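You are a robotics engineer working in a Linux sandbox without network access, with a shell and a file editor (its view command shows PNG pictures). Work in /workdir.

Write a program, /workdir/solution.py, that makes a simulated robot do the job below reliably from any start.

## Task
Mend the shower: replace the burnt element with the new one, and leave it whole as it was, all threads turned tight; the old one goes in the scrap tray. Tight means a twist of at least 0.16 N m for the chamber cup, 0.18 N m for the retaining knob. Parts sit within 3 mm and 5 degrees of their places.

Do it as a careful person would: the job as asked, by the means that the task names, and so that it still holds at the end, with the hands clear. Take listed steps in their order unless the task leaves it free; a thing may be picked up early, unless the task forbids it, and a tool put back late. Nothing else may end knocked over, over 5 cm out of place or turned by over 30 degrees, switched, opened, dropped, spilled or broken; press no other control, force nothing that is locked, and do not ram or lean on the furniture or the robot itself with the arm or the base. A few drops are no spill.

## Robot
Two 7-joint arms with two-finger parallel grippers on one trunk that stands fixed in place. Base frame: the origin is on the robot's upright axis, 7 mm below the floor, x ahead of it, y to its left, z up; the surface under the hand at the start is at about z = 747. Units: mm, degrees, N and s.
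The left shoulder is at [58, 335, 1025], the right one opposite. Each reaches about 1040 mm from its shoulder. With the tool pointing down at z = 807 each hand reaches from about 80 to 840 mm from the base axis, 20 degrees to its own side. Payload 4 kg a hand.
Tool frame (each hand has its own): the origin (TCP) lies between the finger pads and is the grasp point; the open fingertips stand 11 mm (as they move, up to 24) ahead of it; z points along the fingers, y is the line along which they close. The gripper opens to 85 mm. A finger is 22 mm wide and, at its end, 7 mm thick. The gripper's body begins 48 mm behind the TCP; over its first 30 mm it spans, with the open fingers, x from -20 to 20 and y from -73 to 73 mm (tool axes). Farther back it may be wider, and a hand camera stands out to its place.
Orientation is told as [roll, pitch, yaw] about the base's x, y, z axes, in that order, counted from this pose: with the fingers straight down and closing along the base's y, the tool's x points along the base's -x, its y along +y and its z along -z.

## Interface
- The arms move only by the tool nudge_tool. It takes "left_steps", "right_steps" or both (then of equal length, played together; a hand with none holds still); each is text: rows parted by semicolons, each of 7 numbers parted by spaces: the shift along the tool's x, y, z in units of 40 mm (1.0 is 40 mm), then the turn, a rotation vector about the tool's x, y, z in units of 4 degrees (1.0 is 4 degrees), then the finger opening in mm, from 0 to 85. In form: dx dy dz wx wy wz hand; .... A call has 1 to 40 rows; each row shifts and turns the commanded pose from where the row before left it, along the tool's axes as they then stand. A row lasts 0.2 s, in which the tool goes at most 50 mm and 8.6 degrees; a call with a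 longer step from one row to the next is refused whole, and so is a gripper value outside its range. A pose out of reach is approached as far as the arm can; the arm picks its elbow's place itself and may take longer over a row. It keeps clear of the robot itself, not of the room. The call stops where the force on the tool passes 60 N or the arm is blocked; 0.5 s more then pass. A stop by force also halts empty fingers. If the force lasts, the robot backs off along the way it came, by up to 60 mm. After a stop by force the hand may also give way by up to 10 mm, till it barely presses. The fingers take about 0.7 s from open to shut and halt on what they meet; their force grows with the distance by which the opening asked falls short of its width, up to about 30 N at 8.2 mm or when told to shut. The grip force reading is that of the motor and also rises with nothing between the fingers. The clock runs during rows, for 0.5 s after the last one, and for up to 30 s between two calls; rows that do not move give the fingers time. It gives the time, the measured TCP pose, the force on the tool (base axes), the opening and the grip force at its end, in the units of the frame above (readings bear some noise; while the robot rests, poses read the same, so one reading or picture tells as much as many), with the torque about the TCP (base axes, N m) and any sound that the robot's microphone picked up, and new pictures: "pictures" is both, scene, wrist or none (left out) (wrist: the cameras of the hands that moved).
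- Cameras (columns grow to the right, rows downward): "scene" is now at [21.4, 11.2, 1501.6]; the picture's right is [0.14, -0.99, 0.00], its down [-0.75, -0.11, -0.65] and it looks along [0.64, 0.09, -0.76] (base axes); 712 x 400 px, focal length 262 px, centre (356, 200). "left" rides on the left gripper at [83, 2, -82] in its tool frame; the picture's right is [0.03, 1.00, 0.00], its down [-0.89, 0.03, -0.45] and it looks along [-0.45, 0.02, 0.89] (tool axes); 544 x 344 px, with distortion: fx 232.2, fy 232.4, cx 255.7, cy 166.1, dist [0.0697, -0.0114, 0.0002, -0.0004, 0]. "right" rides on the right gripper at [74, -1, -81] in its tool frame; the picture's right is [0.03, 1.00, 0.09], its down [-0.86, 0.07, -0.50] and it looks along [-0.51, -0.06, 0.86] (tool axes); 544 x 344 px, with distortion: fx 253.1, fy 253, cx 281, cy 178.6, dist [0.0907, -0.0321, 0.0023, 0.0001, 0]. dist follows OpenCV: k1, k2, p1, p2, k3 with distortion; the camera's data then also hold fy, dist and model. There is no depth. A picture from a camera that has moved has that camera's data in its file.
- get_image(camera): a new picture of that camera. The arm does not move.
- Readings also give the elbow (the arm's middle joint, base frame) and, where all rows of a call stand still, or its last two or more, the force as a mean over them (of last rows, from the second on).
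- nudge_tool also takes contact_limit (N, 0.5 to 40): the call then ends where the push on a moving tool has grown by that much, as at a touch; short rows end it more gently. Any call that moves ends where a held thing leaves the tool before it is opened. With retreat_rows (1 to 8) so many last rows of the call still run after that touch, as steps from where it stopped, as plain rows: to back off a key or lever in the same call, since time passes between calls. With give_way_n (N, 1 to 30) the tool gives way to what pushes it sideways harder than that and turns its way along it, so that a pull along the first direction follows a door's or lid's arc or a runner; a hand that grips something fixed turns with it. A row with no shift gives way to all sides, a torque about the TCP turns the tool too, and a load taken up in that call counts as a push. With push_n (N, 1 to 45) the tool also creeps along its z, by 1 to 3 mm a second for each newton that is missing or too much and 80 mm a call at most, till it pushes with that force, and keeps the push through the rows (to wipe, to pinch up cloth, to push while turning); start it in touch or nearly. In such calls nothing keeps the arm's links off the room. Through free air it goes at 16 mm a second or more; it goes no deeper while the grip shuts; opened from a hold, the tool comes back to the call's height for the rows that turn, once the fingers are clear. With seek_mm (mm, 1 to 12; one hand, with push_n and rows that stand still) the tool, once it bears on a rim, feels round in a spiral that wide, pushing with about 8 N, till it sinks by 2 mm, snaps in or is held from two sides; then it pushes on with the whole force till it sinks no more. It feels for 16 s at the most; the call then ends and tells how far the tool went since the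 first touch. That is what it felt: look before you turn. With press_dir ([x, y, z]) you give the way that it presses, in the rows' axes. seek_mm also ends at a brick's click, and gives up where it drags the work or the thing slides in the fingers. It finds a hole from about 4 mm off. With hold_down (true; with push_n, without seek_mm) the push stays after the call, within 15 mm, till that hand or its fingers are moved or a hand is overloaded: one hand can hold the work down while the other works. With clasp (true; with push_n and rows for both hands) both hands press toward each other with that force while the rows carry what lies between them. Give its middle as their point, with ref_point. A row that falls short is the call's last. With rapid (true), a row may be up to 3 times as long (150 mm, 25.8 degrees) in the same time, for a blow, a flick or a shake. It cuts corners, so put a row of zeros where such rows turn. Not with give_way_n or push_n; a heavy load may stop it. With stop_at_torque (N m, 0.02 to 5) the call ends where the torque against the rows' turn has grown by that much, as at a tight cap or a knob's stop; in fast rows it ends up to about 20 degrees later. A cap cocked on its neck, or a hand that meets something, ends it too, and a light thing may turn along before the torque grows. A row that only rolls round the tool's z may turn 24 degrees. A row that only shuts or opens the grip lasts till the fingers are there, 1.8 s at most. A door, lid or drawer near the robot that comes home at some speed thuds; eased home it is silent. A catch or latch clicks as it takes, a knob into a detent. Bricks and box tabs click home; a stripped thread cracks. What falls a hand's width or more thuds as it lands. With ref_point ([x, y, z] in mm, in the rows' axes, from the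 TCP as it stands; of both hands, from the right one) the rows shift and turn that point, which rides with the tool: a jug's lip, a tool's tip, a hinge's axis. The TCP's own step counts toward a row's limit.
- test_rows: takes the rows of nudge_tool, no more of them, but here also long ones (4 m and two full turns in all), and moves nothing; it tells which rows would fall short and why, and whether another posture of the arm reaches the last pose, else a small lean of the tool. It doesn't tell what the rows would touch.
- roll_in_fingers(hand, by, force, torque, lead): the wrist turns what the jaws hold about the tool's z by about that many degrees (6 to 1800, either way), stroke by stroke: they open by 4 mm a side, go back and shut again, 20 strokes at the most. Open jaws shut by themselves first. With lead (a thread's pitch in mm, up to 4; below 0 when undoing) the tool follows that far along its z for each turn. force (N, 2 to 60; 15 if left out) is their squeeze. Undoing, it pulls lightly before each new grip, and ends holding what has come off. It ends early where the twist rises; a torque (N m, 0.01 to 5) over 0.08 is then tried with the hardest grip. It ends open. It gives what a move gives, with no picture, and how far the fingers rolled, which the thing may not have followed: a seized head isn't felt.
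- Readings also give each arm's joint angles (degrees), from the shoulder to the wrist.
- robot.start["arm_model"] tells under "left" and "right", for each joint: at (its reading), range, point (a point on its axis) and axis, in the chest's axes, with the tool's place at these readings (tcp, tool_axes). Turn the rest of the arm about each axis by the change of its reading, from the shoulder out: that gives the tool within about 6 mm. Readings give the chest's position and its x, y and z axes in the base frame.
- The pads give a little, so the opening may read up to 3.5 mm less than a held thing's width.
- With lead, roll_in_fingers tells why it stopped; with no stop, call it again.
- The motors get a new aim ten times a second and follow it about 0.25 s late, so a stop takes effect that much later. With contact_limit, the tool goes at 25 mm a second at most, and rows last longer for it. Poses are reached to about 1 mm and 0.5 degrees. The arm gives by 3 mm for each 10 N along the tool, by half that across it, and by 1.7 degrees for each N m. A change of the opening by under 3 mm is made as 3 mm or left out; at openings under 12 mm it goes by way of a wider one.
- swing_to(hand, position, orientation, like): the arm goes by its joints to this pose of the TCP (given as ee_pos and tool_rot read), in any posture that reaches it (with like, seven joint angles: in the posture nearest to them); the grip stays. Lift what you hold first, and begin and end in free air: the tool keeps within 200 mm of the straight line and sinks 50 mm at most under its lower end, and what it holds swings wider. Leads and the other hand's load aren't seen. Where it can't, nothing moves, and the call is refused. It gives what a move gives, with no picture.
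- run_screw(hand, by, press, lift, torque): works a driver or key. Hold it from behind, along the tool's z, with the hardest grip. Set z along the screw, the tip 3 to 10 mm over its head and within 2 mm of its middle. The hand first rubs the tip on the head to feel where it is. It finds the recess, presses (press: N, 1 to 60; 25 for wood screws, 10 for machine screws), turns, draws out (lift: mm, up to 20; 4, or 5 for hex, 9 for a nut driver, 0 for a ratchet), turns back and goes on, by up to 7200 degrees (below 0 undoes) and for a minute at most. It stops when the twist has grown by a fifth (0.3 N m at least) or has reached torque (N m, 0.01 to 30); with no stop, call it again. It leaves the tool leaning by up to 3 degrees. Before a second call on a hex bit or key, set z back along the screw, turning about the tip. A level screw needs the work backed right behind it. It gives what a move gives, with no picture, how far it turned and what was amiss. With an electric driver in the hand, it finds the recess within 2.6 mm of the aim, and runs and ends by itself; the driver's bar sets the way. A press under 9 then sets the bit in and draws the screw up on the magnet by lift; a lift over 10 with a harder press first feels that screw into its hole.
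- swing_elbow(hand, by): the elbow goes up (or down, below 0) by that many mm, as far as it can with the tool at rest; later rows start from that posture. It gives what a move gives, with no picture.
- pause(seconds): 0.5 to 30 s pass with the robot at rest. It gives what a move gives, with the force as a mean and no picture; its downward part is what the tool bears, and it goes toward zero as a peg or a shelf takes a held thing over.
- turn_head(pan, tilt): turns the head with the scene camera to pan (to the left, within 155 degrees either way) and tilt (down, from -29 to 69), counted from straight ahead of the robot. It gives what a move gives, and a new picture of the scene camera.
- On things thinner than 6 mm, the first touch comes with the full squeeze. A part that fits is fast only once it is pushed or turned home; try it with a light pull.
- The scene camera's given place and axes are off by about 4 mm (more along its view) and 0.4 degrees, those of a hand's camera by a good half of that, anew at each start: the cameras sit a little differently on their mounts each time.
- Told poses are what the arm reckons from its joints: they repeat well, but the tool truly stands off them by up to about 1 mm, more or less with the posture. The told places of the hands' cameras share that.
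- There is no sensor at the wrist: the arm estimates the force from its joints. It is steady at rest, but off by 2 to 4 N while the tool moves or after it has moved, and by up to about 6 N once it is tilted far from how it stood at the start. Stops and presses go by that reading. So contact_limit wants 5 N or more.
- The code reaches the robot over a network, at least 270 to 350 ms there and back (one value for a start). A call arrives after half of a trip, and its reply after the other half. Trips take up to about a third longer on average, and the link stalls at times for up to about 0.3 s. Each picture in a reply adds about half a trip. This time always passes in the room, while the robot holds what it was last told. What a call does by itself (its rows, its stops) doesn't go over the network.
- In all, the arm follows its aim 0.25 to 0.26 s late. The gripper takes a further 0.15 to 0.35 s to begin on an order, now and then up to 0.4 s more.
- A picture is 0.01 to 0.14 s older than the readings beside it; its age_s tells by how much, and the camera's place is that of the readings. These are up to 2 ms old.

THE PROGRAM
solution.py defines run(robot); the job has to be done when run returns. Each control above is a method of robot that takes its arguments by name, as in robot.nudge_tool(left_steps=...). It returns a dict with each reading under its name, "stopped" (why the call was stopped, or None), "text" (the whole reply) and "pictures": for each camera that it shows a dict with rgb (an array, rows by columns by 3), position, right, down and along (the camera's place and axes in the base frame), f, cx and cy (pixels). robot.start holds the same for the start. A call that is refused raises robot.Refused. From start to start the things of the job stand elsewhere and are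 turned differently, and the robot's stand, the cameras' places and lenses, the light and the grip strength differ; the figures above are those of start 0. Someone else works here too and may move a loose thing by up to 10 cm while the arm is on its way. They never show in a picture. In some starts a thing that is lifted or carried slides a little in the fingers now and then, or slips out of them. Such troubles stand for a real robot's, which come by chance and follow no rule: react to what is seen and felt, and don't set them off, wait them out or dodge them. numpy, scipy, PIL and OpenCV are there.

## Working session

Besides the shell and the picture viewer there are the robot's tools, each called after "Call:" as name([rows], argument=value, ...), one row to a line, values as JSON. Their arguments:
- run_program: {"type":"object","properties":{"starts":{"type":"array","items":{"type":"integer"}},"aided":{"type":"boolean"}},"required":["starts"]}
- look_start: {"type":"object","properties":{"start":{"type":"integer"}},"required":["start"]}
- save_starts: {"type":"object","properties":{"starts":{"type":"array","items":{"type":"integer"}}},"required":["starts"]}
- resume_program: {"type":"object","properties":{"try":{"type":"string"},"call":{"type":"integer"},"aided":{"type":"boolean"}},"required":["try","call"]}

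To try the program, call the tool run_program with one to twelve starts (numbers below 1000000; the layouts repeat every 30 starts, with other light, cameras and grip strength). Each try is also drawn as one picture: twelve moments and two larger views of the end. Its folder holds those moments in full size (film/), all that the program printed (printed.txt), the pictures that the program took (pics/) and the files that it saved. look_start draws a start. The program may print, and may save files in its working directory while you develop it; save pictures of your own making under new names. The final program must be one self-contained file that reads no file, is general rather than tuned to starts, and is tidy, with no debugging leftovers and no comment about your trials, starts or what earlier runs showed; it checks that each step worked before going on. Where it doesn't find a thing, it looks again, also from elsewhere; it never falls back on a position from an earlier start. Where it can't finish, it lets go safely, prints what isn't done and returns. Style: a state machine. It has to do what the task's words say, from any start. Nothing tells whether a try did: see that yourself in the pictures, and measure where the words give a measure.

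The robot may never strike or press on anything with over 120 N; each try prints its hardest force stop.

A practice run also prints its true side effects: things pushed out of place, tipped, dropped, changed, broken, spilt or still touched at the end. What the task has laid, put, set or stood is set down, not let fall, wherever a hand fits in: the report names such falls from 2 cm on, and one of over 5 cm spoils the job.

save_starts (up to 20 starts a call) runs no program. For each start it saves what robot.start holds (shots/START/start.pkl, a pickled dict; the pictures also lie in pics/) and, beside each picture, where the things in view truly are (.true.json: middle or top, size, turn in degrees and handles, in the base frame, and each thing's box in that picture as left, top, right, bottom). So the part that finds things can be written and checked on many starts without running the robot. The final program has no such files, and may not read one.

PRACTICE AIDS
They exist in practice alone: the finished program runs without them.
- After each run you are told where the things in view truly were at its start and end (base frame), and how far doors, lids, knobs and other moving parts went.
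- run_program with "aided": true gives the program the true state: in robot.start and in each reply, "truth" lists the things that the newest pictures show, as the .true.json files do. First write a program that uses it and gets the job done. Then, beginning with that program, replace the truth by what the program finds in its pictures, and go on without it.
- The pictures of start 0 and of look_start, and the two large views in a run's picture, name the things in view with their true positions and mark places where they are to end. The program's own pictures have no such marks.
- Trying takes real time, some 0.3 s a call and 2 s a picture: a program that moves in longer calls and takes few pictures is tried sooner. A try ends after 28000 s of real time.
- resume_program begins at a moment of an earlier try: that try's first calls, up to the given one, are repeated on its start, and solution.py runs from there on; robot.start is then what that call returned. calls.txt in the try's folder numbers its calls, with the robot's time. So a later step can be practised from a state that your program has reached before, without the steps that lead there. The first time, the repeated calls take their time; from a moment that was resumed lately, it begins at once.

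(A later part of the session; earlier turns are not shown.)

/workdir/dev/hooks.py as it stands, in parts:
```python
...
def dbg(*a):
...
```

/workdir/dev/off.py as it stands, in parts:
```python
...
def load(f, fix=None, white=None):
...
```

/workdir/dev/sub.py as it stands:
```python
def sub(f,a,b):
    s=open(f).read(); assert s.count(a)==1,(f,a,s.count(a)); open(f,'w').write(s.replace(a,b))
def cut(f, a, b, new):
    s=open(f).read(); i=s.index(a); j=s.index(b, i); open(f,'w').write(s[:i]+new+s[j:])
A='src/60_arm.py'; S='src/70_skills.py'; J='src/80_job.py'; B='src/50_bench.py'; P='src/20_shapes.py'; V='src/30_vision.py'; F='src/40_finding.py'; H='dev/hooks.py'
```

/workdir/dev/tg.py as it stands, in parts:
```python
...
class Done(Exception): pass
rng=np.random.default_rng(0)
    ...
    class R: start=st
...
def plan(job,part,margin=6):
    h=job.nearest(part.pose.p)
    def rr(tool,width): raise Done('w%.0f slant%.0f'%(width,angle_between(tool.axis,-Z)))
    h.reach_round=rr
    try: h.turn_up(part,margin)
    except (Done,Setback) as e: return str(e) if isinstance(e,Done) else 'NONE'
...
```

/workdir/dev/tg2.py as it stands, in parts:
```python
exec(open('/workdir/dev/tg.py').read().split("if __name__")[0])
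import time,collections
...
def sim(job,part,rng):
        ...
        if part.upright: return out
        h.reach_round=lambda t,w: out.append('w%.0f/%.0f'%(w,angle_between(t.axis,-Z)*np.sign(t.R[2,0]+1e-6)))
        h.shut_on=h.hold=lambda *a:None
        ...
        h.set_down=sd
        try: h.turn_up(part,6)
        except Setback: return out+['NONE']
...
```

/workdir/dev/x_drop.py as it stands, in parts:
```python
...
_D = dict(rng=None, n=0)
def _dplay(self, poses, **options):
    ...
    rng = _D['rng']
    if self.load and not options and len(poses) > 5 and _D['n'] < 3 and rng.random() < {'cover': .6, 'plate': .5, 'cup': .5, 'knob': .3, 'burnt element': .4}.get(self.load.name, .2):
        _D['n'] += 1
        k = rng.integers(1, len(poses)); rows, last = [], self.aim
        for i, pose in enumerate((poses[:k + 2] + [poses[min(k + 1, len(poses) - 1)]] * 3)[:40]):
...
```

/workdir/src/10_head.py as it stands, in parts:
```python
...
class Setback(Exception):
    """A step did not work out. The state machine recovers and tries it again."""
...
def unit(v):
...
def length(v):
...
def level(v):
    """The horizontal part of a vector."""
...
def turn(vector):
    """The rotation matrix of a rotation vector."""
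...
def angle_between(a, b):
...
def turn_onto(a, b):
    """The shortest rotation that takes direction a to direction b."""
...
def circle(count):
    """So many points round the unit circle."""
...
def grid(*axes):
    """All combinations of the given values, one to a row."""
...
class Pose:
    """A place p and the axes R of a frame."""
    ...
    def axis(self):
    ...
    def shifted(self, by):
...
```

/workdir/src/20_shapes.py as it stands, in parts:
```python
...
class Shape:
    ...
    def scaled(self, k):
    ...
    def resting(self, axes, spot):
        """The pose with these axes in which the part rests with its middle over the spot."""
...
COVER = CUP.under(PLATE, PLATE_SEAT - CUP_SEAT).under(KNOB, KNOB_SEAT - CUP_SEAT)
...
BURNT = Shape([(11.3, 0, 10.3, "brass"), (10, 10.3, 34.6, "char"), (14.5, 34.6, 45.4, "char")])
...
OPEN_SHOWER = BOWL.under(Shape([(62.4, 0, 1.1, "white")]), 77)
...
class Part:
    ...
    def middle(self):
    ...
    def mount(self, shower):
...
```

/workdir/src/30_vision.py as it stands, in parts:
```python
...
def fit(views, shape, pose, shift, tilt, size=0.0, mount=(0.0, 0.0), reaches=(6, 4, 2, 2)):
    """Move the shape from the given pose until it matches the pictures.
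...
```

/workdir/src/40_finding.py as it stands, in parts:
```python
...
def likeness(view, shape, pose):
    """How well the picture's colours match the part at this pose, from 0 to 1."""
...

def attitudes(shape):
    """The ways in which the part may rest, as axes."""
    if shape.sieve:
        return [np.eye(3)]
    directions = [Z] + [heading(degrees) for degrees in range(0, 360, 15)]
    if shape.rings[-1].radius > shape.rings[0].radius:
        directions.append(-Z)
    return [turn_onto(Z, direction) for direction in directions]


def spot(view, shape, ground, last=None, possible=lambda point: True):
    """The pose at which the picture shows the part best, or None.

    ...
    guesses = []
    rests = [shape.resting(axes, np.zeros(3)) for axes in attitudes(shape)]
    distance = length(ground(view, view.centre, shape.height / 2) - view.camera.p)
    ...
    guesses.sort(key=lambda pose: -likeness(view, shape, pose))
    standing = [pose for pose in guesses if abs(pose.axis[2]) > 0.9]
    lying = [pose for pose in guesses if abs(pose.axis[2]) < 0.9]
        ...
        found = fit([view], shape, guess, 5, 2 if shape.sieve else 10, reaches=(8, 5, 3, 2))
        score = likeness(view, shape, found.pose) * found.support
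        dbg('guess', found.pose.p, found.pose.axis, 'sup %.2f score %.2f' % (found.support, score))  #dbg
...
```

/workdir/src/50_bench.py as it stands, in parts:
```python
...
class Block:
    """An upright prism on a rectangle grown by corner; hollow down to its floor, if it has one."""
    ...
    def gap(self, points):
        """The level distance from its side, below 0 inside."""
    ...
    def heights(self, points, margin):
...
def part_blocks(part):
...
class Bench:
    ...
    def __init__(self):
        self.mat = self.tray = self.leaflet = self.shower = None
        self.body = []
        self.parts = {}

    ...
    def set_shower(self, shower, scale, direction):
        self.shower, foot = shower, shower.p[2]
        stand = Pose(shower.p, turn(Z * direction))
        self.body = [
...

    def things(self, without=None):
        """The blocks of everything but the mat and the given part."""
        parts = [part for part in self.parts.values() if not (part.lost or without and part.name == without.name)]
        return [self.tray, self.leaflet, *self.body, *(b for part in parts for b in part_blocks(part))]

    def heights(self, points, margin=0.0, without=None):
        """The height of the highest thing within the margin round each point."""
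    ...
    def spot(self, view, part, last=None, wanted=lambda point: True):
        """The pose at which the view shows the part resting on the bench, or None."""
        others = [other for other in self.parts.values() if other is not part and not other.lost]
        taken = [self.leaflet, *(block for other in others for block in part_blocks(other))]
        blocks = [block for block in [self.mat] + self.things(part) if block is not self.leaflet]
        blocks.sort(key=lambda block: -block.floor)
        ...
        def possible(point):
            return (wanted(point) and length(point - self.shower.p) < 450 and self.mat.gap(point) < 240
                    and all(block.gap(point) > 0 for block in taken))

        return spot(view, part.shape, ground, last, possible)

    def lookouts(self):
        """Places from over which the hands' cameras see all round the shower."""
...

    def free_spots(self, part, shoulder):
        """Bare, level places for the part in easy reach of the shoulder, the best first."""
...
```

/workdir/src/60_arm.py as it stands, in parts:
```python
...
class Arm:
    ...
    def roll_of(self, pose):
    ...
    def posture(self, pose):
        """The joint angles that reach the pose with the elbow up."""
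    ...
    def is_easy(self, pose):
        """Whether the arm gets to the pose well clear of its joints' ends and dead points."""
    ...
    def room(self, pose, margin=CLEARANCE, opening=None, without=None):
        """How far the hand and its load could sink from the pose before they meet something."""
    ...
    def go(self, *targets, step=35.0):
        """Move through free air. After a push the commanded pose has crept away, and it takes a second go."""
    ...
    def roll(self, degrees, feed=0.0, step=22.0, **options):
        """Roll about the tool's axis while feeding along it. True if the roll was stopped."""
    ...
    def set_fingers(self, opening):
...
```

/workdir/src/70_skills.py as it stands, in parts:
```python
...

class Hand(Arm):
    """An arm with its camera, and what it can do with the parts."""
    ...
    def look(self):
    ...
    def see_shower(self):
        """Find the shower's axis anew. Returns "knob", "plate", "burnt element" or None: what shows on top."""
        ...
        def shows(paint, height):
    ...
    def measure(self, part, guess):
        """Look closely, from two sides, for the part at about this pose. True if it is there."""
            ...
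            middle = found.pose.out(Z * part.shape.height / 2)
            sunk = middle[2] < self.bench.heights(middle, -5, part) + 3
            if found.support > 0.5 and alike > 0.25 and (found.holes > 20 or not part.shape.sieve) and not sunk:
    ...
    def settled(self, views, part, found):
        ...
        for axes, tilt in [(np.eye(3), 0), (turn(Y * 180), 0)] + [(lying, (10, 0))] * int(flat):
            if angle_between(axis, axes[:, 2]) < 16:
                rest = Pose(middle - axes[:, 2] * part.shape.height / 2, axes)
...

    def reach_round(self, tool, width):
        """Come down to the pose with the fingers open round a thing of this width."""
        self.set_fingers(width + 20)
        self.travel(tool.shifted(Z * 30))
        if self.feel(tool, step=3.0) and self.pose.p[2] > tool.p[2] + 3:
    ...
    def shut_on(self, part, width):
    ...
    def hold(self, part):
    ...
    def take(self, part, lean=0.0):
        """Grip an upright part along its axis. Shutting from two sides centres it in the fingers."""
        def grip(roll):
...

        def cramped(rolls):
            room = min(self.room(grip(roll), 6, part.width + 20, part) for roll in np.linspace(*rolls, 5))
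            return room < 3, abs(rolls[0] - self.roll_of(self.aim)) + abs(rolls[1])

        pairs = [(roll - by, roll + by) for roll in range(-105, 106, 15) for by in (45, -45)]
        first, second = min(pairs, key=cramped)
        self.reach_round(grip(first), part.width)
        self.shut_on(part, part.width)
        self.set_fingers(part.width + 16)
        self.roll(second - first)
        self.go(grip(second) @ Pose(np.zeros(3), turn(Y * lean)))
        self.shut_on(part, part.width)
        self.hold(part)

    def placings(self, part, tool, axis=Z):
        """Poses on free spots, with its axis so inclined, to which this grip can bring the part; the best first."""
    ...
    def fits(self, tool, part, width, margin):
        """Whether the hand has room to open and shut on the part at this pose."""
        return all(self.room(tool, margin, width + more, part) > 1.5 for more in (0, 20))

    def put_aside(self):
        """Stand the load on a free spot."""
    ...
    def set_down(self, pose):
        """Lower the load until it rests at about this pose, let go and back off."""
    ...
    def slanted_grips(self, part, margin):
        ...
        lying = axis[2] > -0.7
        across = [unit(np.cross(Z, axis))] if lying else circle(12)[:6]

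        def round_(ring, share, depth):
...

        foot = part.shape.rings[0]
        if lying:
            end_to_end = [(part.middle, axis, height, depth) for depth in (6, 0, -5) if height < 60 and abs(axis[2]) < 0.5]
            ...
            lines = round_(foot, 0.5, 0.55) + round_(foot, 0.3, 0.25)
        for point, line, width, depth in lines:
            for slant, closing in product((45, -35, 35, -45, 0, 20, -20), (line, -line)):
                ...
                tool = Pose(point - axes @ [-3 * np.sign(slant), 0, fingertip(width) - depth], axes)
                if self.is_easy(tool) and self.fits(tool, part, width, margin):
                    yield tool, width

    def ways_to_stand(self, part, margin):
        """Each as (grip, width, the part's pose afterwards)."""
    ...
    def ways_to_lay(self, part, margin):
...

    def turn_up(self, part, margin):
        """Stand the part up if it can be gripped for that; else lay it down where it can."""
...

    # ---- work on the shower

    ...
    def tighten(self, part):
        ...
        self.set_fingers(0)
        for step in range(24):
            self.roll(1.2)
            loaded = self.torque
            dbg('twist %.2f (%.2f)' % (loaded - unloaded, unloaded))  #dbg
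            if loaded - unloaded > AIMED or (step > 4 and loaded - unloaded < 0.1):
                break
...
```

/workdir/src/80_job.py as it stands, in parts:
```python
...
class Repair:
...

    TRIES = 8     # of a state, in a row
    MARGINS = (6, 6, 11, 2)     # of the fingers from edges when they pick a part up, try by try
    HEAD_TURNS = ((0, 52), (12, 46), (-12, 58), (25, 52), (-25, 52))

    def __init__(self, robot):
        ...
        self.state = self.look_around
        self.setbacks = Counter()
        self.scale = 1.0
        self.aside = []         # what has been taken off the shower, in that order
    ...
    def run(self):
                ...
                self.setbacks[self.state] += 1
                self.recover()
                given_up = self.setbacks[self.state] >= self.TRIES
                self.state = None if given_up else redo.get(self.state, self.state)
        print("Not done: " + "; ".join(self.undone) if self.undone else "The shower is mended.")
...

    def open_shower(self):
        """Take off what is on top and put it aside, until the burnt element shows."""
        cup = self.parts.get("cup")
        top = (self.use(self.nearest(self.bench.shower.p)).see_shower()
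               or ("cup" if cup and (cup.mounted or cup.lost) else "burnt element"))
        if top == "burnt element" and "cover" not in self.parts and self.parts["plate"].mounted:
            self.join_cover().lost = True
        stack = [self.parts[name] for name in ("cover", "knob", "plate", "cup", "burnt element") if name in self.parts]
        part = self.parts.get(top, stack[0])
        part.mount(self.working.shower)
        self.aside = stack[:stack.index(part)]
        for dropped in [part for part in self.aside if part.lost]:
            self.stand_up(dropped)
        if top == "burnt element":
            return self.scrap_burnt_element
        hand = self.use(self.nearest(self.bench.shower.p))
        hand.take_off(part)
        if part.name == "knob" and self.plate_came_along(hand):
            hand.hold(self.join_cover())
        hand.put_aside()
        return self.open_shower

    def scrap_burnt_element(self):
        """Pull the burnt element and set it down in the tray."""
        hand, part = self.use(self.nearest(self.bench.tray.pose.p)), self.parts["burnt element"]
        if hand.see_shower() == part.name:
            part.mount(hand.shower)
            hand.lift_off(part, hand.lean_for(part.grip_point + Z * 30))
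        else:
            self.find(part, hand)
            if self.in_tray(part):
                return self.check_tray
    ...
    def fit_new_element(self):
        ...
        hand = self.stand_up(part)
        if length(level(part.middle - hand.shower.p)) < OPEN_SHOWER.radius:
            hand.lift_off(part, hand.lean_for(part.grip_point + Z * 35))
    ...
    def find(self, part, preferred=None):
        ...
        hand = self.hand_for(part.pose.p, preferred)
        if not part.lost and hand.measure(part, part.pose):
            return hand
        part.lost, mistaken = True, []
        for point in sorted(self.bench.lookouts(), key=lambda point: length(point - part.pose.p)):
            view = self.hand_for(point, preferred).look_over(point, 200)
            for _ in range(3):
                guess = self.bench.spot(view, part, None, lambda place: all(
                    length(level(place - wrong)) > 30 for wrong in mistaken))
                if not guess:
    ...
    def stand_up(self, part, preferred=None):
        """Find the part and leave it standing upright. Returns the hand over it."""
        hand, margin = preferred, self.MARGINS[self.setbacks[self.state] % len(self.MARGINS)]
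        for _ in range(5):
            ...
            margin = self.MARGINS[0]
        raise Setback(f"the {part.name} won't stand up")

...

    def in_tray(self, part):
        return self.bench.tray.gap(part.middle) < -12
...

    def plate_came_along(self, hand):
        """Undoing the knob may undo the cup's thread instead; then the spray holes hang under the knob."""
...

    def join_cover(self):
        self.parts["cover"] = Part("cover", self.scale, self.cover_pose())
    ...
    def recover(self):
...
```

```bash
cd /workdir && cat > dev/e1.py <<'EOF'
exec(open('dev/sub.py').read())
# finding
cut(F,'def attitudes(shape):','    """The pose at which the picture shows','''def attitudes(shape):
    """The directions in which the axis of a loose part may point: up, leaning, level or down."""
    directions = [Z, *unit(circle(8) * 0.4 + Z)]
    if not shape.sieve:
        directions += list(circle(24))
    if shape.rings[-1].radius > shape.rings[0].radius:
        directions.append(-Z)
    return directions


def spot(view, shape, ground, last=None, possible=lambda point: True, directions=(Z,)):
''')
sub(F,'rests = [shape.resting(axes, np.zeros(3)) for axes in attitudes(shape)]','rests = [shape.resting(turn_onto(Z, direction), np.zeros(3)) for direction in directions]')
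cut(F,'    standing = [pose for pose in guesses','        score = likeness(view, shape, found.pose)','''    standing, leaning, lying = ([pose for pose in guesses if low <= abs(pose.axis[2]) < high]
                                for low, high in ((0.99, 2), (0.5, 0.99), (0, 0.5)))
    best, best_score = None, 0.15
    for guess in standing[:3] + leaning[:3] + lying[:4] + ([last] if last else []):
        found = fit([view], shape, guess, 5, 10 if len(directions) > 1 else 2, reaches=(8, 5, 3, 2))
''')
# bench
sub(B,'''        others = [other for other in self.parts.values() if other is not part and not other.lost]
''','''        others = [other for other in self.parts.values() if other is not part and not other.lost
                  and (part.name == "new element" or not other.mounted)]
''')
sub(B,'return spot(view, part.shape, ground, last, possible)','return spot(view, part.shape, ground, last, possible, attitudes(part.shape))')
sub(B,'self.mat.gap(point) < 240','self.mat.gap(point) < 300')
sub(B,'length(point - self.shower.p) < 450','length(point - self.shower.p) < 520')
cut(B,'    def lookouts(self):','    def free_spots','''    def lookouts(self, wide):
        """Places from over which the hands' cameras see all round the shower."""
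        ahead, across = ((-210, -80, 50), (-330, -110, 110, 330)) if wide else ((-150, -20, 120), (-190, 0, 190))
        return list(self.shower.p + grid(ahead, across, [0]))

''')
cut(B,'        self.body = [\n','    def things','''        self.stand = [Block(frame @ Pose(X * 17.5 * scale), np.array([88, 75]) * scale, foot + 11 * scale),
                      Block(frame @ Pose(X * 85 * scale), np.array([28, 22]) * scale, foot + 80 * scale)]
        self.bowl = [Block(frame, (0, 0), foot + 78 * scale, 63 * scale, floor=foot + 62 * scale),
                     Block(frame, (0, 0), foot + 73 * scale, 21 * scale)]

    def off_axis(self, part):
        """How far the part is from the shower's axis."""
        return length(level(part.middle - self.shower.p))

''')
sub(B,'stand = Pose(shower.p, turn(Z * direction))','frame = Pose(shower.p, turn(Z * direction))')
sub(B,'        self.body = []\n','        self.stand, self.bowl = [], []\n')
sub(B,'return [self.tray, self.leaflet, *self.body, *(b for part in parts for b in part_blocks(part))]','return [self.tray, self.leaflet, *self.stand, *self.bowl, *chain(*map(part_blocks, parts))]')
# skills
sub(S,'sunk = middle[2] < self.bench.heights(middle, -5, part) + 3','sunk = any(middle[2] < block.heights(middle, -5) + 3 for block in self.bench.stand)')
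sub(S,'if angle_between(axis, axes[:, 2]) < 16:','if angle_between(axis, axes[:, 2]) < (3 if found.holes > 20 else 16):')
sub(S,'''    def reach_round(self, tool, width):
        """Come down to the pose with the fingers open round a thing of this width."""
        self.set_fingers(width + 20)
''','''    def reach_round(self, tool, width, margin=6):
        """Come down to the pose with the fingers open round a thing of this width."""
        self.set_fingers(opening_for(width, margin))
''')
sub(S,'''return all(self.room(tool, margin, width + more, part) > 1.5 for more in (0, 20))''','''return all(self.room(tool, margin, opening, part) > 1.5 for opening in (width, opening_for(width, margin)))''')
sub(S,'''class Hand(Arm):''','''def opening_for(width, margin):
    """How wide to open round a thing; less where only a small margin can be kept from its surroundings."""
    return width + min(5 * margin, 20)


class Hand(Arm):''')
cut(S,'        def cramped(rolls):','        self.hold(part)\n\n    def placings','''        def cramped(rolls):
            roomy = all(self.fits(grip(roll), part, part.width, 6) for roll in np.linspace(*rolls, 5))
            return not roomy, rolls[0] == rolls[1], abs(rolls[0] - self.roll_of(self.aim)) + abs(rolls[1])

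        pairs = [(roll - by, roll + by) for roll in range(-105, 106, 15) for by in (45, -45, 0)]
        first, second = min(pairs, key=cramped)
        self.reach_round(grip(first), part.width)
        self.shut_on(part, part.width)
        self.set_fingers(part.width + 16)
        self.roll(second - first)
        self.go(grip(second) @ Pose(np.zeros(3), turn(Y * lean)))
        self.shut_on(part, part.width)
''')
cut(S,'        foot = part.shape.rings[0]\n','        for point, line, width, depth in lines:','''        foot, head = part.shape.rings[0], part.shape.rings[-1]
        if lying:
            lines = round_(part.handle, 0.5, 0.55)
            if height < 60 and abs(axis[2]) < 0.5:
                lines += [(part.middle, axis, height, depth) for depth in (6, 0, -5)]
            lines += round_(foot, 0.5, 0.55) + round_(head, 0.7, 0.35 if head is part.handle else 1.5)
        else:
            lines = round_(foot, 0.5, 0.55) + round_(foot, 0.3, 0.25)
''')
sub(S,'''                if self.is_easy(tool) and self.fits(tool, part, width, margin):
''','''                fouls_part = width < part.shape.radius and tool.axis @ axis > 0.1
                if not fouls_part and self.is_easy(tool) and self.fits(tool, part, width, margin):
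''')
cut(S,'    def turn_up(self','    # ---- work on the shower','''    def turn_up(self, part, margins):
        """Stand the part up if it can be gripped for that; else lay it down where it can."""
        for margin in margins:
            for tool, width, pose in chain(self.ways_to_stand(part, margin), self.ways_to_lay(part, margin)):
                dbg('turn_up', margin, 'width %.0f' % width, 'tool axis', tool.axis, 'x', tool.R[:, 0], 'goal', pose.axis, np.round(self.posture(tool)))  #dbg
                self.reach_round(tool, width, margin)
                self.shut_on(part, width)
                self.hold(part)
                self.set_down(pose)
                return
        raise Setback(f"the {part.name} lies where it can't be gripped")

''')
sub(S,'''        for step in range(24):
            self.roll(1.2)
''','''        for step in range(40):
            self.roll(0.7)
''')
sub(S,'(step > 4 and','(step > 7 and')
# job
sub(J,"TRIES = 8     # of a state, in a row","TRIES, PATIENCE = 8, 30     # setbacks put up with: of one state in a row, and in all")
cut(J,'    MARGINS =','    HEAD_TURNS','')
sub(J,'''        self.setbacks = Counter()
''','''        self.setbacks, self.patience = Counter(), self.PATIENCE
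''')
sub(J,'''                self.recover()
                given_up = self.setbacks[self.state] >= self.TRIES
''','''                self.patience -= 1
                self.recover()
                given_up = self.setbacks[self.state] >= self.TRIES or not self.patience
''')
cut(J,'    def open_shower(self):','    def scrap_burnt_element','''    def open_shower(self):
        """Take off what is on top and put it aside, until the burnt element shows."""
        if self.stray():
            return self.clear_away
        hand, cup = self.use(self.nearest(self.bench.shower.p)), self.parts.get("cup")
        top = hand.see_shower() or ("cup" if cup and cup.mounted else "burnt element")
        if top == "burnt element" and cup and self.parts["plate"].mounted:
            self.join_cover().lost = True
            return self.clear_away
        stack = self.stack()
        part = self.parts.get(top, stack[0])
        part.mount(hand.shower)
        if top == "burnt element":
            self.aside = stack
            return self.scrap_burnt_element
        hand.take_off(part)
        self.put_aside(hand)
        return self.open_shower

    def clear_away(self):
        """Find a part that has slipped, stand it up, and take it out of the way."""
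        part = self.stray()
        if part:
            hand = self.stand_up(part)
            if self.stray() is part:
                hand.take(part)
                hand.draw_up(BURNT.height * self.scale)
                self.put_aside(hand)
        return self.open_shower

''')
sub(J,'if length(level(part.middle - hand.shower.p)) < OPEN_SHOWER.radius:','if self.bench.off_axis(part) < OPEN_SHOWER.radius:')
cut(J,'        if not part.lost and hand.measure(part, part.pose):','            view = self.hand_for','''        if not part.lost and hand.measure(part, part.pose):
            return hand
        if self.bench.off_axis(part) < 30 and hand.measure(part, hand.shower.shifted(Z * (part.seat + part.entry))):
            return hand
        part.lost, mistaken = True, []
        lookouts = self.bench.lookouts(wide=self.setbacks[self.state] % 3 == 2)
        for point in sorted(lookouts, key=lambda point: length(point - part.pose.p)):
''')
cut(J,'        hand, margin = preferred,','        raise Setback(f"the {part.name} won','''        hand, wary = preferred, self.setbacks[self.state] % 3 == 2
        for _ in range(5):
            hand = self.find(part, hand)
            if part.upright:
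                return hand
            hand.turn_up(part, (12, 2) if wary else (6, 2))
''')
sub(J,'''    def in_tray(self, part):''','''    def stack(self):
        """The parts that close the shower, from the top down."""
        return [self.parts[name] for name in ("cover", "knob", "plate", "cup") if name in self.parts]

    def stray(self):
        """A part that is off the shower but not safely put aside, or None."""
        return next((part for part in self.stack()
                     if not part.mounted and (part.lost or self.bench.off_axis(part) < 150)), None)

    def in_tray(self, part):''')
cut(J,'    def plate_came_along','    def join_cover','''    def put_aside(self, hand):
        """Undoing the knob may undo the cup's thread instead; then the spray holes hang under the knob."""
        if hand.load.name == "knob":
            found = fit([hand.look()], COVER.scaled(self.scale), self.cover_pose(), (2, 2, 6), 2,
                        reaches=(14, 8, 4, 2, 2))
            dbg('came along', found.holes, found.pose.p - self.cover_pose().p)  #dbg
            if found.holes > 20:
                hand.hold(self.join_cover())
        hand.put_aside()

''')
sub('dev/tg.py','h.turn_up(part,margin)','h.turn_up(part,(6,2))'); sub('dev/tg.py','def rr(tool,width)','def rr(tool,width,m)')
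sub('dev/tg2.py','h.turn_up(part,6)','h.turn_up(part,(6,2))'); sub('dev/tg2.py','lambda t,w:','lambda t,w,m:')
EOF
python3 dev/e1.py && python3 dev/build.py && cat dev/off.py | head -12 && OMP_NUM_THREADS=1 timeout 500 python3 dev/tg2.py | cut -c1-150
```

```text
1780 lines
import pickle, glob, time, sys, os
os.chdir('/workdir')
for f in sorted(glob.glob('src/[0-9]*.py')):
    exec(compile(open(f).read(), f, 'exec'))
exec(open('dev/hooks.py').read()); _S['log'] = open(os.devnull, 'w')
np.set_printoptions(precision=2, suppress=True, linewidth=200)
def tool_of(st, h):
    return Pose(st[h + '_ee_pos'], Rotation.from_euler('xyz', st[h + '_tool_rot'], degrees=True).as_matrix() @ TOOL_DOWN)
def load(f, fix=None, white=None):
    P = pickle.load(open(f, 'rb')); st = P['state']
    T = {t['name']: t for t in (P['truth'] or [])}
    if 'dist' not in P: v = View(P); v.T = T; return v
('cup', 'lie', 1, 'NONE') 4
('cup', 'lie', 1, 'ok') 55
('cup', 'lie', 2, 'ok') 58
('cup', 'lie', 3, 'ok') 3
('knob', 'inv', 1, 'NONE') 1
('knob', 'inv', 2, 'ok') 29
('knob', 'lie', 1, 'NONE') 2
('knob', 'lie', 1, 'ok') 30
('knob', 'lie', 2, 'ok') 57
('knob', 'lie', 3, 'ok') 1
('new element', 'inv', 2, 'ok') 30
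('new element', 'lie', 1, 'NONE') 3
('new element', 'lie', 1, 'ok') 34
('new element', 'lie', 2, 'ok') 50
('new element', 'lie', 3, 'ok') 3
time mean 1.2 max 6.6
('knob', 'lie') (0, ['NONE'], array([ 105., -108.,    0.]))
('cup', 'lie') (2, ['NONE'], array([ 126., -117.,    0.]))
('cup', 'lie') (2, ['NONE'], array([  16., -130.,    0.]))
('new element', 'lie') (6, ['NONE'], array([-87., -60.,   0.]))
('new element', 'lie') (6, ['NONE'], array([126.,  61.,   0.]))
('knob', 'inv') (6, ['NONE'], array([129.,  23.,   0.]))
('new element', 'lie') (8, ['NONE'], array([126., -83.,   0.]))
('cup', 'lie') (8, ['NONE'], array([120.,  95.,   0.]))
('knob', 'lie') (16, ['NONE'], array([129., -30.,   0.]))
('cup', 'lie') (22, ['NONE'], array([  58., -123.,    0.]))
```

```bash
cd /workdir && python3 - <<'EOF'
exec(open('dev/sub.py').read())
sub(S,"across = [unit(np.cross(Z, axis))] if lying else circle(12)[:6]","across = [turn(axis * by) @ unit(np.cross(Z, axis)) for by in (0, 10, -10)] if lying else circle(12)[:6]")
D='dev/x_drop.py'
sub(D,"if self.load and not options and len(poses) > 5 and _D['n'] < 3 and rng.random() < {","if self.load and (not options or 'contact_limit' in options) and len(poses) > 9 and _D['n'] < 3 and rng.random() < 0.45 * {")
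sub(D,"k = rng.integers(1, len(poses));","k = rng.integers(1, min(len(poses), 8 if options and poses[-1].p[2] < poses[0].p[2] else 35));")
EOF
python3 dev/build.py dev/x_drop.py; OMP_NUM_THREADS=1 timeout 500 python3 dev/tg.py | cut -c1-100 | awk '{printf "%s | ", $0}'; OMP_NUM_THREADS=1 timeout 300 python3 dev/tm.py 'runs/031_start13[349]' plate,cup '[[]]' | cut -c1-130
```

```text
1801 lines
0 w30 slant0 0.6s [] | 1 w24 slant0 3.0s [] | 2 w29 slant0 0.8s [] | 3 w31 slant0 0.3s [] | 4 w44 slant5 0.5s [(array([-103.,  -55.]), -146, 531)] | 5 w27 slant0 0.3s [] | 6 w28 slant45 0.0s [] | 7 w45 slant5 0.3s [] | 8 w31 slant35 0.0s [] | 9 w45 slant5 3.4s [] | 10 w27 slant45 0.0s [] | 11 w29 slant36 0.3s [] | 12 w28 slant0 0.8s [] | 13 w29 slant0 0.4s [] | 14 w27 slant45 0.0s [] | 15 w30 slant0 2.3s [] | 16 w28 slant0 0.4s [] | 17 w28 slant0 0.4s [] | 18 w44 slant5 1.7s [] | 19 w27 slant35 0.0s [] | 20 w28 slant0 0.4s [] | 21 w30 slant0 0.7s [] | 22 w30 slant0 0.4s [] | 23 w30 slant35 0.0s [] | 24 w30 slant45 0.0s [] | 25 w28 slant0 0.4s [] | 26 w48 slant5 1.6s [] | 27 w30 slant35 0.0s [] | 28 w23 slant0 4.1s [] | 29 w29 slant36 0.1s [] | 1 325 | Traceback (most recent call last):
  File "/workdir/dev/tm.py", line 37, in <module>
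    t0=time.time(); ok,f,err,tilt,al=trial(name,h,views,t,job)
                                     ~~~~~^^^^^^^^^^^^^^^^^^^^
  File "/workdir/dev/tm.py", line 29, in trial
    try: ok=h.measure(part,guess)
            ~~~~~~~~~^^^^^^^^^^^^
  File "src/70_skills.py", line 130, in measure
    seen = self.bench.spot(views[0], part, guess, lambda place: length(level(place - aimed)) < 60)
  File "src/50_bench.py", line 101, in spot
    blocks = [block for block in [self.mat] + self.things(part) if block is not self.leaflet]
                                              ~~~~~~~~~~~^^^^^^
  File "src/50_bench.py", line 89, in things
    return [self.tray, self.leaflet, *self.stand, *self.bowl, *chain(*map(part_blocks, parts))]
                                      ^^^^^^^^^^
AttributeError: 'Bench' object has no attribute 'stand'
```

```bash
cd /workdir && ls && ls src dev && wc -l src/*.py && cat dev/x_drop.py && cat dev/hooks.py
```

```text
dev
pics
runs
shots
solution.py
src
start0
dev:
build.py
cal.py
e1.py
e10.py
e11.py
e12.py
e2.py
e3.py
e4.py
e5.py
e6.py
e7.py
e8.py
e9.py
el.pkl
fix.pkl
hooks.py
kin.py
l
lg.sh
lib0.py
mont.py
off.py
replay.py
s4.pkl
sub.py
tg.py
tg2.py
tl.py
tm.py
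ts.py
tw.py
x1.py
x_drop.py
x_layknob.py

src:
10_head.py
20_shapes.py
30_vision.py
40_finding.py
50_bench.py
60_arm.py
70_skills.py
80_job.py
  118 src/10_head.py
  112 src/20_shapes.py
  228 src/30_vision.py
  124 src/40_finding.py
  138 src/50_bench.py
  237 src/60_arm.py
  416 src/70_skills.py
  328 src/80_job.py
 1701 total

_play = Arm.play
_D = dict(rng=None, n=0)
def _dplay(self, poses, **options):
    if _D['rng'] is None: _D['rng'] = np.random.default_rng(int(abs(self.robot.start['left_ee_pos'][0] * 1000 + self.robot.start['right_ee_pos'][1] * 10)))
    rng = _D['rng']
    if self.load and (not options or 'contact_limit' in options) and len(poses) > 9 and _D['n'] < 3 and rng.random() < 0.45 * {'cover': .6, 'plate': .5, 'cup': .5, 'knob': .3, 'burnt element': .4}.get(self.load.name, .2):
        _D['n'] += 1
        k = rng.integers(1, min(len(poses), 8 if options and poses[-1].p[2] < poses[0].p[2] else 35)); rows, last = [], self.aim
        for i, pose in enumerate((poses[:k + 2] + [poses[min(k + 1, len(poses) - 1)]] * 3)[:40]):
            step, last = last.inverse() @ pose, pose
            rows.append(' '.join('%.5f' % x for x in [*step.p / 40, *turn_vector(step.R) / 4, 0 if i < k - 2 else min(85, self.width + 10)]))
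        self.robot.nudge_tool(**{self.side + '_steps': '; '.join(rows)})
        reply = dict(self.robot.nudge_tool(**{self.side + '_steps': '0 0 0 0 0 0 0'}))
        reply['stopped'] = 'the held thing left the tool'
        dbg('PRINT forced: drop', self.load.name, 'at', (last @ self.held).p - self.shower.p)
        return self.note(reply)
    return _play(self, poses, **options)
Arm.play = _dplay
def dbg_yaw(h): pass
def dbg_hold(h): pass


# ---- dev hooks
import pickle as _pickle, time as _time, builtins as _b
np.set_printoptions(precision=2, suppress=True, linewidth=250)
_S = dict(t=0.0, n=0, truth={}, log=None, notes=[])
_NAMES = {'knob': 'retaining knob', 'plate': 'spray plate', 'cup': 'chamber cup', 'cover': 'retaining knob'}
def dbg(*a):
    if _S['log'] is None: _S['log'] = open('log.txt', 'w')
    _b.print('[%d %.0f]' % (_S['n'], _S['t']), *a, file=_S['log'], flush=True)
def print(*a, **k):
    dbg('PRINT', *a); _b.print(*a, **k)
def truth(name):
    t = _S['truth'].get(_NAMES.get(name, name))
    if not t: return ''
    return 'T:%s yaw %s tilt %s z %s size %s' % (t.get('centre', t.get('top')), t.get('yaw'), t.get('tilt'), t.get('foot_top_z'), t['size'][0])
def truth_in(hand, part):
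    t = _S['truth'].get(_NAMES.get(part.name, part.name))
    if not t: return 'T:none'
    mid = part.pose.out(Z * ((part.handle.low + part.handle.high) / 2 if part.name == 'cover' else part.shape.height / 2))
    return 'T: off(tool) %s tilt %s/%.0f' % ((np.array(t['centre']) - mid) @ hand.pose.R, t['tilt'], angle_between(part.pose.axis, Z))
def dbg_state(name, job):
    dbg('STATE', name)
    if job.robot._f:
        class P(_pickle.Pickler):
            def persistent_id(s, o):
                if o is job.robot: return 'robot'
                if isinstance(o, type) and globals().get(o.__name__) is o: return o.__name__
                if isinstance(o, View): return 'none'
        with open('state_%d.pkl' % _S['n'], 'wb') as f: P(f).dump((name, {k: v for k, v in job.__dict__.items() if k not in ('setbacks', 'state')}))
def dbg_end(): dbg('END'); _b.print('t=%.0f calls=%d' % (_S['t'], _S['n']))
class DevRobot:
    def __init__(s, robot):
        s._r = robot; s.start = robot.start; s.Refused = robot.Refused
        s._f = None if 'replay' in type(robot).__dict__ else open('rec.pkl', 'wb')
        s._save('start', {}, robot.start)
    def _save(s, name, kw, res):
        if not s._f: return
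        r = dict(res); r['text'] = ''; kw = {}
        if not res.get('pictures'): r.pop('truth', None)
        r['pictures'] = {c: {**p, 'rgb': None} for c, p in (res.get('pictures') or {}).items()}
        _pickle.dump((name, kw, r), s._f); s._f.flush()
    def __getattr__(s, name):
        def call(**kw):
            res = getattr(s._r, name)(**kw)
            _S['n'] += 1; _S['t'] = res.get('time_s', _S['t'])
            s._save(name, kw, res)
            if res.get('pictures') and 'truth' in res: _S['truth'] = {t['name']: t for t in res['truth']}
            h = kw.get('hand') or ('left' if 'left_steps' in kw else 'right' if 'right_steps' in kw else None)
            if h:
                rows = kw.get(h + '_steps', '').split(';')
                opt = {k: v for k, v in kw.items() if not k.endswith('_steps') and k not in ('hand', 'like', 'position', 'orientation')}
                extra = [l[:150] for l in res['text'].split('\n') if not l.startswith(('left_', 'right_', 'time_s', 'chest', 'head', 'stopped')) and 'joints allow' not in l]
                st = res['stopped'] or ''
                st = 'CONTACT' if 'as much as was asked' in st else 'TORQUE' if 'torque grew' in st else st
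                dbg('  .', name[:5], h[0], len(rows), opt or '', 'p', res[h + '_ee_pos'], 'r', res[h + '_tool_rot'], 'F', res[h + '_ft_force'], 'Tz', res[h + '_ft_torque'][2], 'w', res[h + '_gripper_width'], res[h + '_finger_force'], 'j', [round(j) for j in res[h + '_joint angles']], st, *extra)
            else: dbg('  .', name, kw)
            return res
        return call

_RESUME = None
def dbg_resume(job):
    if not _RESUME: return None
    import base64, io
    class U(_pickle.Unpickler):
        def persistent_load(s, n): return job.robot if n == 'robot' else None if n == 'none' else globals()[n]
    name, d = U(io.BytesIO(base64.b64decode(_RESUME))).load()
    for old, new in zip(job.hands, d['hands']): new.__dict__.update({k: v for k, v in old.__dict__.items() if k not in new.__dict__})
    job.__dict__.update(d)
    return getattr(job, name)

def dbg_hold(h):
    h.look(); dbg('hold', h.load.name, truth_in(h, h.load))
#    dbg('pull', np.array(F), h.heard)

def dbg_yaw(h):
    h.look(); dbg('yaws', [(_S['truth'].get(n) or {}).get('yaw') for n in ('retaining knob', 'spray plate', 'chamber cup', 'clamped shower body')], [(_S['truth'].get(n) or {}).get('foot_top_z') for n in ('retaining knob', 'chamber cup')])
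```

```bash
cd /workdir && cat src/80_job.py
```

```text
# ---------------------------------------------------------------- the job

class Repair:
    """The state machine. Each state does one step, checks it, and returns the next state."""

    TRIES, PATIENCE = 8, 30     # setbacks put up with: of one state in a row, and in all
    HEAD_TURNS = ((0, 52), (12, 46), (-12, 58), (25, 52), (-25, 52))

    def __init__(self, robot):
        self.robot, self.bench = robot, Bench()
        self.parts = self.bench.parts
        self.hands = [Hand(robot, side, self.bench) for side in ("left", "right")]
        self.working = self.hands[0]
        self.state = self.look_around
        self.setbacks, self.patience = Counter(), self.PATIENCE
        self.scale = 1.0
        self.aside = []         # what has been taken off the shower, in that order
        self.undone = ["take the burnt element out and put it in the scrap tray",
                       "fit the new element", "leave the shower closed and tight"]

    def run(self):
        redo = {self.check_tray: self.scrap_burnt_element, self.check_new_element: self.fit_new_element}
        self.state = dbg_resume(self) or self.state  #dbg
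        while self.state:
            dbg_state(self.state.__name__, self)  #dbg
            try:
                following = self.state()
                self.setbacks[self.state], self.state = 0, following
            except (Setback, self.robot.Refused) as trouble:
                print(f"{self.state.__name__}: {trouble}")
                self.setbacks[self.state] += 1
                self.patience -= 1
                self.recover()
                given_up = self.setbacks[self.state] >= self.TRIES or not self.patience
                self.state = None if given_up else redo.get(self.state, self.state)
        print("Not done: " + "; ".join(self.undone) if self.undone else "The shower is mended.")

    # ---- states

    def look_around(self):
        """Find the mat, the shower and the tray, and let each hand measure the shower."""
        tries = self.setbacks[self.look_around]
        for hand in self.hands:
            hand.swing_home()
        scene = self.scene(tries)
        self.bench.see_mat(scene, ROUGH_HEIGHT)
        shower = spot(scene, SHOWER, level_ground(ROUGH_HEIGHT))
        if not shower:
            raise Setback("the shower is not in view")
        self.map_bench(scene, Pose(shower.p), 0.0)
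        for hand in self.hands:
            views = self.use(hand).survey()
        self.scale = np.mean([hand.scale for hand in self.hands])
        seen = fit([scene], SHOWER.scaled(self.scale), Pose(shower.p), 10, 0, reaches=(3, 2, 2)).pose
        rays = [unit(pose.out(Z * PLATE_SEAT) - scene.camera.p) for pose in (seen, hand.shower)]
        scene.camera = scene.camera.turned(turn_onto(*rays), scene.camera.p)
        self.bench.see_mat(scene, hand.shower.p[2])
        self.map_bench(scene, hand.shower, stand_direction(views, hand.shower, self.scale))
        return self.stand_new_element

    def stand_new_element(self):
        """Find the new element and stand it on its foot, ready to be taken."""
        if "new element" not in self.parts:
            away_from_tray = unit(self.bench.shower.p - self.bench.tray.pose.p)
            self.parts["new element"] = Part("new element", self.scale, self.bench.shower.shifted(away_from_tray * 200))
            self.parts["new element"].lost = True
        self.stand_up(self.parts["new element"])
        return self.open_shower

    def open_shower(self):
        """Take off what is on top and put it aside, until the burnt element shows."""
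        if self.stray():
            return self.clear_away
        hand, cup = self.use(self.nearest(self.bench.shower.p)), self.parts.get("cup")
        top = hand.see_shower() or ("cup" if cup and cup.mounted else "burnt element")
        if top == "burnt element" and cup and self.parts["plate"].mounted:
            self.join_cover().lost = True
            return self.clear_away
        stack = self.stack()
        part = self.parts.get(top, stack[0])
        part.mount(hand.shower)
        if top == "burnt element":
            self.aside = stack
            return self.scrap_burnt_element
        hand.take_off(part)
        self.put_aside(hand)
        return self.open_shower

    def clear_away(self):
        """Find a part that has slipped, stand it up, and take it out of the way."""
        part = self.stray()
        if part:
            hand = self.stand_up(part)
            if self.stray() is part:
                hand.take(part)
                hand.draw_up(BURNT.height * self.scale)
                self.put_aside(hand)
        return self.open_shower

    def scrap_burnt_element(self):
        """Pull the burnt element and set it down in the tray."""
        hand, part = self.use(self.nearest(self.bench.tray.pose.p)), self.parts["burnt element"]
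        if hand.see_shower() == part.name:
            part.mount(hand.shower)
            hand.lift_off(part, hand.lean_for(part.grip_point + Z * 30))
        else:
            self.find(part, hand)
            if self.in_tray(part):
                return self.check_tray
            self.stand_up(part, hand)
            self.use(hand).take(part)
        self.see_tray(hand)
        tray = self.bench.tray
        floor = level(tray.pose.p) + Z * tray.floor
        poses = [Pose(floor, turn(Z * yaw)) for yaw in range(0, 360, 15)]

        def awkward(pose):
            wanted = pose.shifted(Z * 15) @ hand.held.inverse()
            tool = hand.leant(wanted)
            return (hand.room(tool) < 0, not hand.is_easy(tool), hand.room(tool, 30) < -20,
                    20 * angle_between(tool.axis, wanted.axis) + abs(hand.roll_of(tool)))

        hand.set_down(min(poses, key=awkward))
        return self.check_tray

    def check_tray(self):
        hand, part = self.use(self.nearest(self.bench.tray.pose.p)), self.parts["burnt element"]
        view = self.see_tray(hand)
        pose = self.bench.spot(view, part, part.pose, lambda place: self.bench.tray.gap(place) < 0)
        if pose:
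            part.pose = pose
        else:
            self.find(part)
        if not self.in_tray(part):
            raise Setback("the burnt element is not in the tray")
        self.undone.pop(0)
        return self.fit_new_element

    def fit_new_element(self):
        """Push the new element into the socket."""
        part = self.parts["new element"]
        if part.mounted and self.working.snapped:
            return self.check_new_element
        self.use(self.nearest(part.pose.p)).see_shower()
        hand = self.stand_up(part)
        if self.bench.off_axis(part) < OPEN_SHOWER.radius:
            hand.lift_off(part, hand.lean_for(part.grip_point + Z * 35))
            hand.put_aside()
            hand = self.stand_up(part)
        lean = hand.lean_for(hand.shower.out(Z * (part.seat + part.shape.height + 35)))
        hand.take(part, lean)
        hand.heard = ""
        hand.offer(0.0)
        hand.press(PUSH_HOME[0])
        dbg('pushed', 'over %.1f' % hand.over_seat(), hand.heard)  #dbg
        part.mount(hand.shower)
        hand.let_go()
        return self.check_new_element

    def check_new_element(self):
        """It has to have snapped in, and to stand at its height."""
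        hand, part = self.working, self.parts["new element"]
        top = part.pose.out(Z * part.shape.height)
        for force in PUSH_HOME[1:]:
            proud = hand.touch(top, None if hand.snapped else force) - top[2]
            if hand.snapped and abs(proud) < 3:
                self.undone.pop(0)
                return self.close_shower
        raise Setback(f"the new element is not home, it stands {proud:.1f} mm proud")

    def close_shower(self):
        """Put back the last thing taken off, turn it tight, and feel that it sits at its height."""
        hand, part = self.use(self.nearest(self.bench.shower.p)), self.aside[-1]
        if not part.lost:
            hand.see_shower()
        if part.mounted:
            hand.take_off(part)
            hand.put_aside()
        hand = self.stand_up(part, hand)
        hand.take(part)
        hand.offer(-ROLL if part.pitch else 0.0)
        hand.load = None
        part.mount(hand.shower)
        if part.pitch:
            twist = hand.screw_down(part)
            print(f"The {part.name} took a twist of {twist:.2f} N m.")
        hand.let_go()
        if part.pitch:
            top = part.pose.out(Z * part.shape.height)
            proud = hand.touch(top) - top[2]
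            if abs(proud) > 1.8:
                raise Setback(f"the {part.name} is tight {proud:.1f} mm off its seat")
        self.aside.pop()
        return self.close_shower if self.aside else self.check_shower

    def check_shower(self):
        if self.use(self.nearest(self.bench.shower.p)).see_shower() != "knob":
            raise Setback("the shower does not look whole")
        self.undone.pop(0)
        return self.withdraw

    def withdraw(self):
        for hand in self.hands:
            hand.go_home()
        return None

    # ---- helpers

    def nearest(self, point):
        return min(self.hands, key=lambda hand: length(point - hand.shoulder))

    def use(self, hand):
        """The hand, once the other one is out of its way."""
        for other in self.hands:
            if other is not hand:
                other.go_home()
        self.working = hand
        return hand

    def hand_for(self, point, preferred=None):
        """The preferred hand if the point is well within its reach, else the nearest one."""
        if preferred and preferred.is_easy(preferred.stance(point)) and not preferred.lean_for(point + Z * 120):
            return self.use(preferred)
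        return self.use(self.nearest(point))

    def find(self, part, preferred=None):
        """Measure the part where it is expected, or else search all round. Returns the hand over it."""
        hand = self.hand_for(part.pose.p, preferred)
        if not part.lost and hand.measure(part, part.pose):
            return hand
        if self.bench.off_axis(part) < 30 and hand.measure(part, hand.shower.shifted(Z * (part.seat + part.entry))):
            return hand
        part.lost, mistaken = True, []
        lookouts = self.bench.lookouts(wide=self.setbacks[self.state] % 3 == 2)
        for point in sorted(lookouts, key=lambda point: length(point - part.pose.p)):
            view = self.hand_for(point, preferred).look_over(point, 200)
            for _ in range(3):
                guess = self.bench.spot(view, part, None, lambda place: all(
                    length(level(place - wrong)) > 30 for wrong in mistaken))
                if not guess:
                    break
                if self.hand_for(guess.p, preferred).measure(part, guess):
                    return self.working
                mistaken.append(guess.out(Z * part.shape.height / 2))
        raise Setback(f"the {part.name} is nowhere to be seen")

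    def stand_up(self, part, preferred=None):
        """Find the part and leave it standing upright. Returns the hand over it."""
        hand, wary = preferred, self.setbacks[self.state] % 3 == 2
        for _ in range(5):
            hand = self.find(part, hand)
            if part.upright:
                return hand
            hand.turn_up(part, (12, 2) if wary else (6, 2))
        raise Setback(f"the {part.name} won't stand up")

    def scene(self, tries=0):
        pan, tilt = self.HEAD_TURNS[tries % len(self.HEAD_TURNS)]
        return View(self.robot.turn_head(pan=pan, tilt=tilt)["pictures"]["scene"])

    def map_bench(self, scene, shower, direction):
        self.bench.set_shower(shower, self.scale, direction)
        self.bench.see_leaflet(scene)
        if not self.bench.see_tray(scene):
            raise Setback("the scrap tray is not in view")
        for name in ("burnt element", "cup", "plate", "knob"):
            self.parts[name] = Part(name, self.scale, shower)
            self.parts[name].mount(shower)
        dbg('bench', shower.p, direction, 'mat', self.bench.mat.pose.p, self.bench.mat.half, 'leaflet gap %.0f' % self.bench.leaflet.gap(shower.p), self.bench.leaflet.half, truth('clamped shower body'))  #dbg

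    def see_tray(self, hand):
        """Look at the tray from close by, as it may have been moved. Returns the view."""
        for tries in range(3):
            view = hand.look_over(self.bench.tray.pose.p, 130)
            if self.bench.see_tray(view):
                return view
            hand.go_home()
            self.bench.see_tray(self.scene(tries))
        raise Setback("the scrap tray is not in view")

    def stack(self):
        """The parts that close the shower, from the top down."""
        return [self.parts[name] for name in ("cover", "knob", "plate", "cup") if name in self.parts]

    def stray(self):
        """A part that is off the shower but not safely put aside, or None."""
        return next((part for part in self.stack()
                     if not part.mounted and (part.lost or self.bench.off_axis(part) < 150)), None)

    def in_tray(self, part):
        return self.bench.tray.gap(part.middle) < -12

    def cover_pose(self):
        return self.parts["knob"].pose @ Pose(Z * (CUP_SEAT - KNOB_SEAT) * self.scale)

    def put_aside(self, hand):
        """Undoing the knob may undo the cup's thread instead; then the spray holes hang under the knob."""
        if hand.load.name == "knob":
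            found = fit([hand.look()], COVER.scaled(self.scale), self.cover_pose(), (2, 2, 6), 2,
                        reaches=(14, 8, 4, 2, 2))
            dbg('came along', found.holes, found.pose.p - self.cover_pose().p)  #dbg
            if found.holes > 20:
                hand.hold(self.join_cover())
        hand.put_aside()

    def join_cover(self):
        self.parts["cover"] = Part("cover", self.scale, self.cover_pose())
        for name in ("cup", "plate", "knob"):
            del self.parts[name]
        return self.parts["cover"]

    def recover(self):
        """After a setback: set down what is held, open the fingers and take the hand out of the way."""
        hand = self.working
        steps = [hand.put_aside] if hand.load else []
        if self.parts:
            steps += [hand.let_go, hand.go_home, hand.swing_home]
        for step in steps:
            try:
                step()
            except (Setback, self.robot.Refused) as trouble:
                print(f"freeing the {hand.side} hand: {trouble}")


def run(robot):
    robot = DevRobot(robot)  #dbg
    Repair(robot).run()
    dbg_end()  #dbg
```

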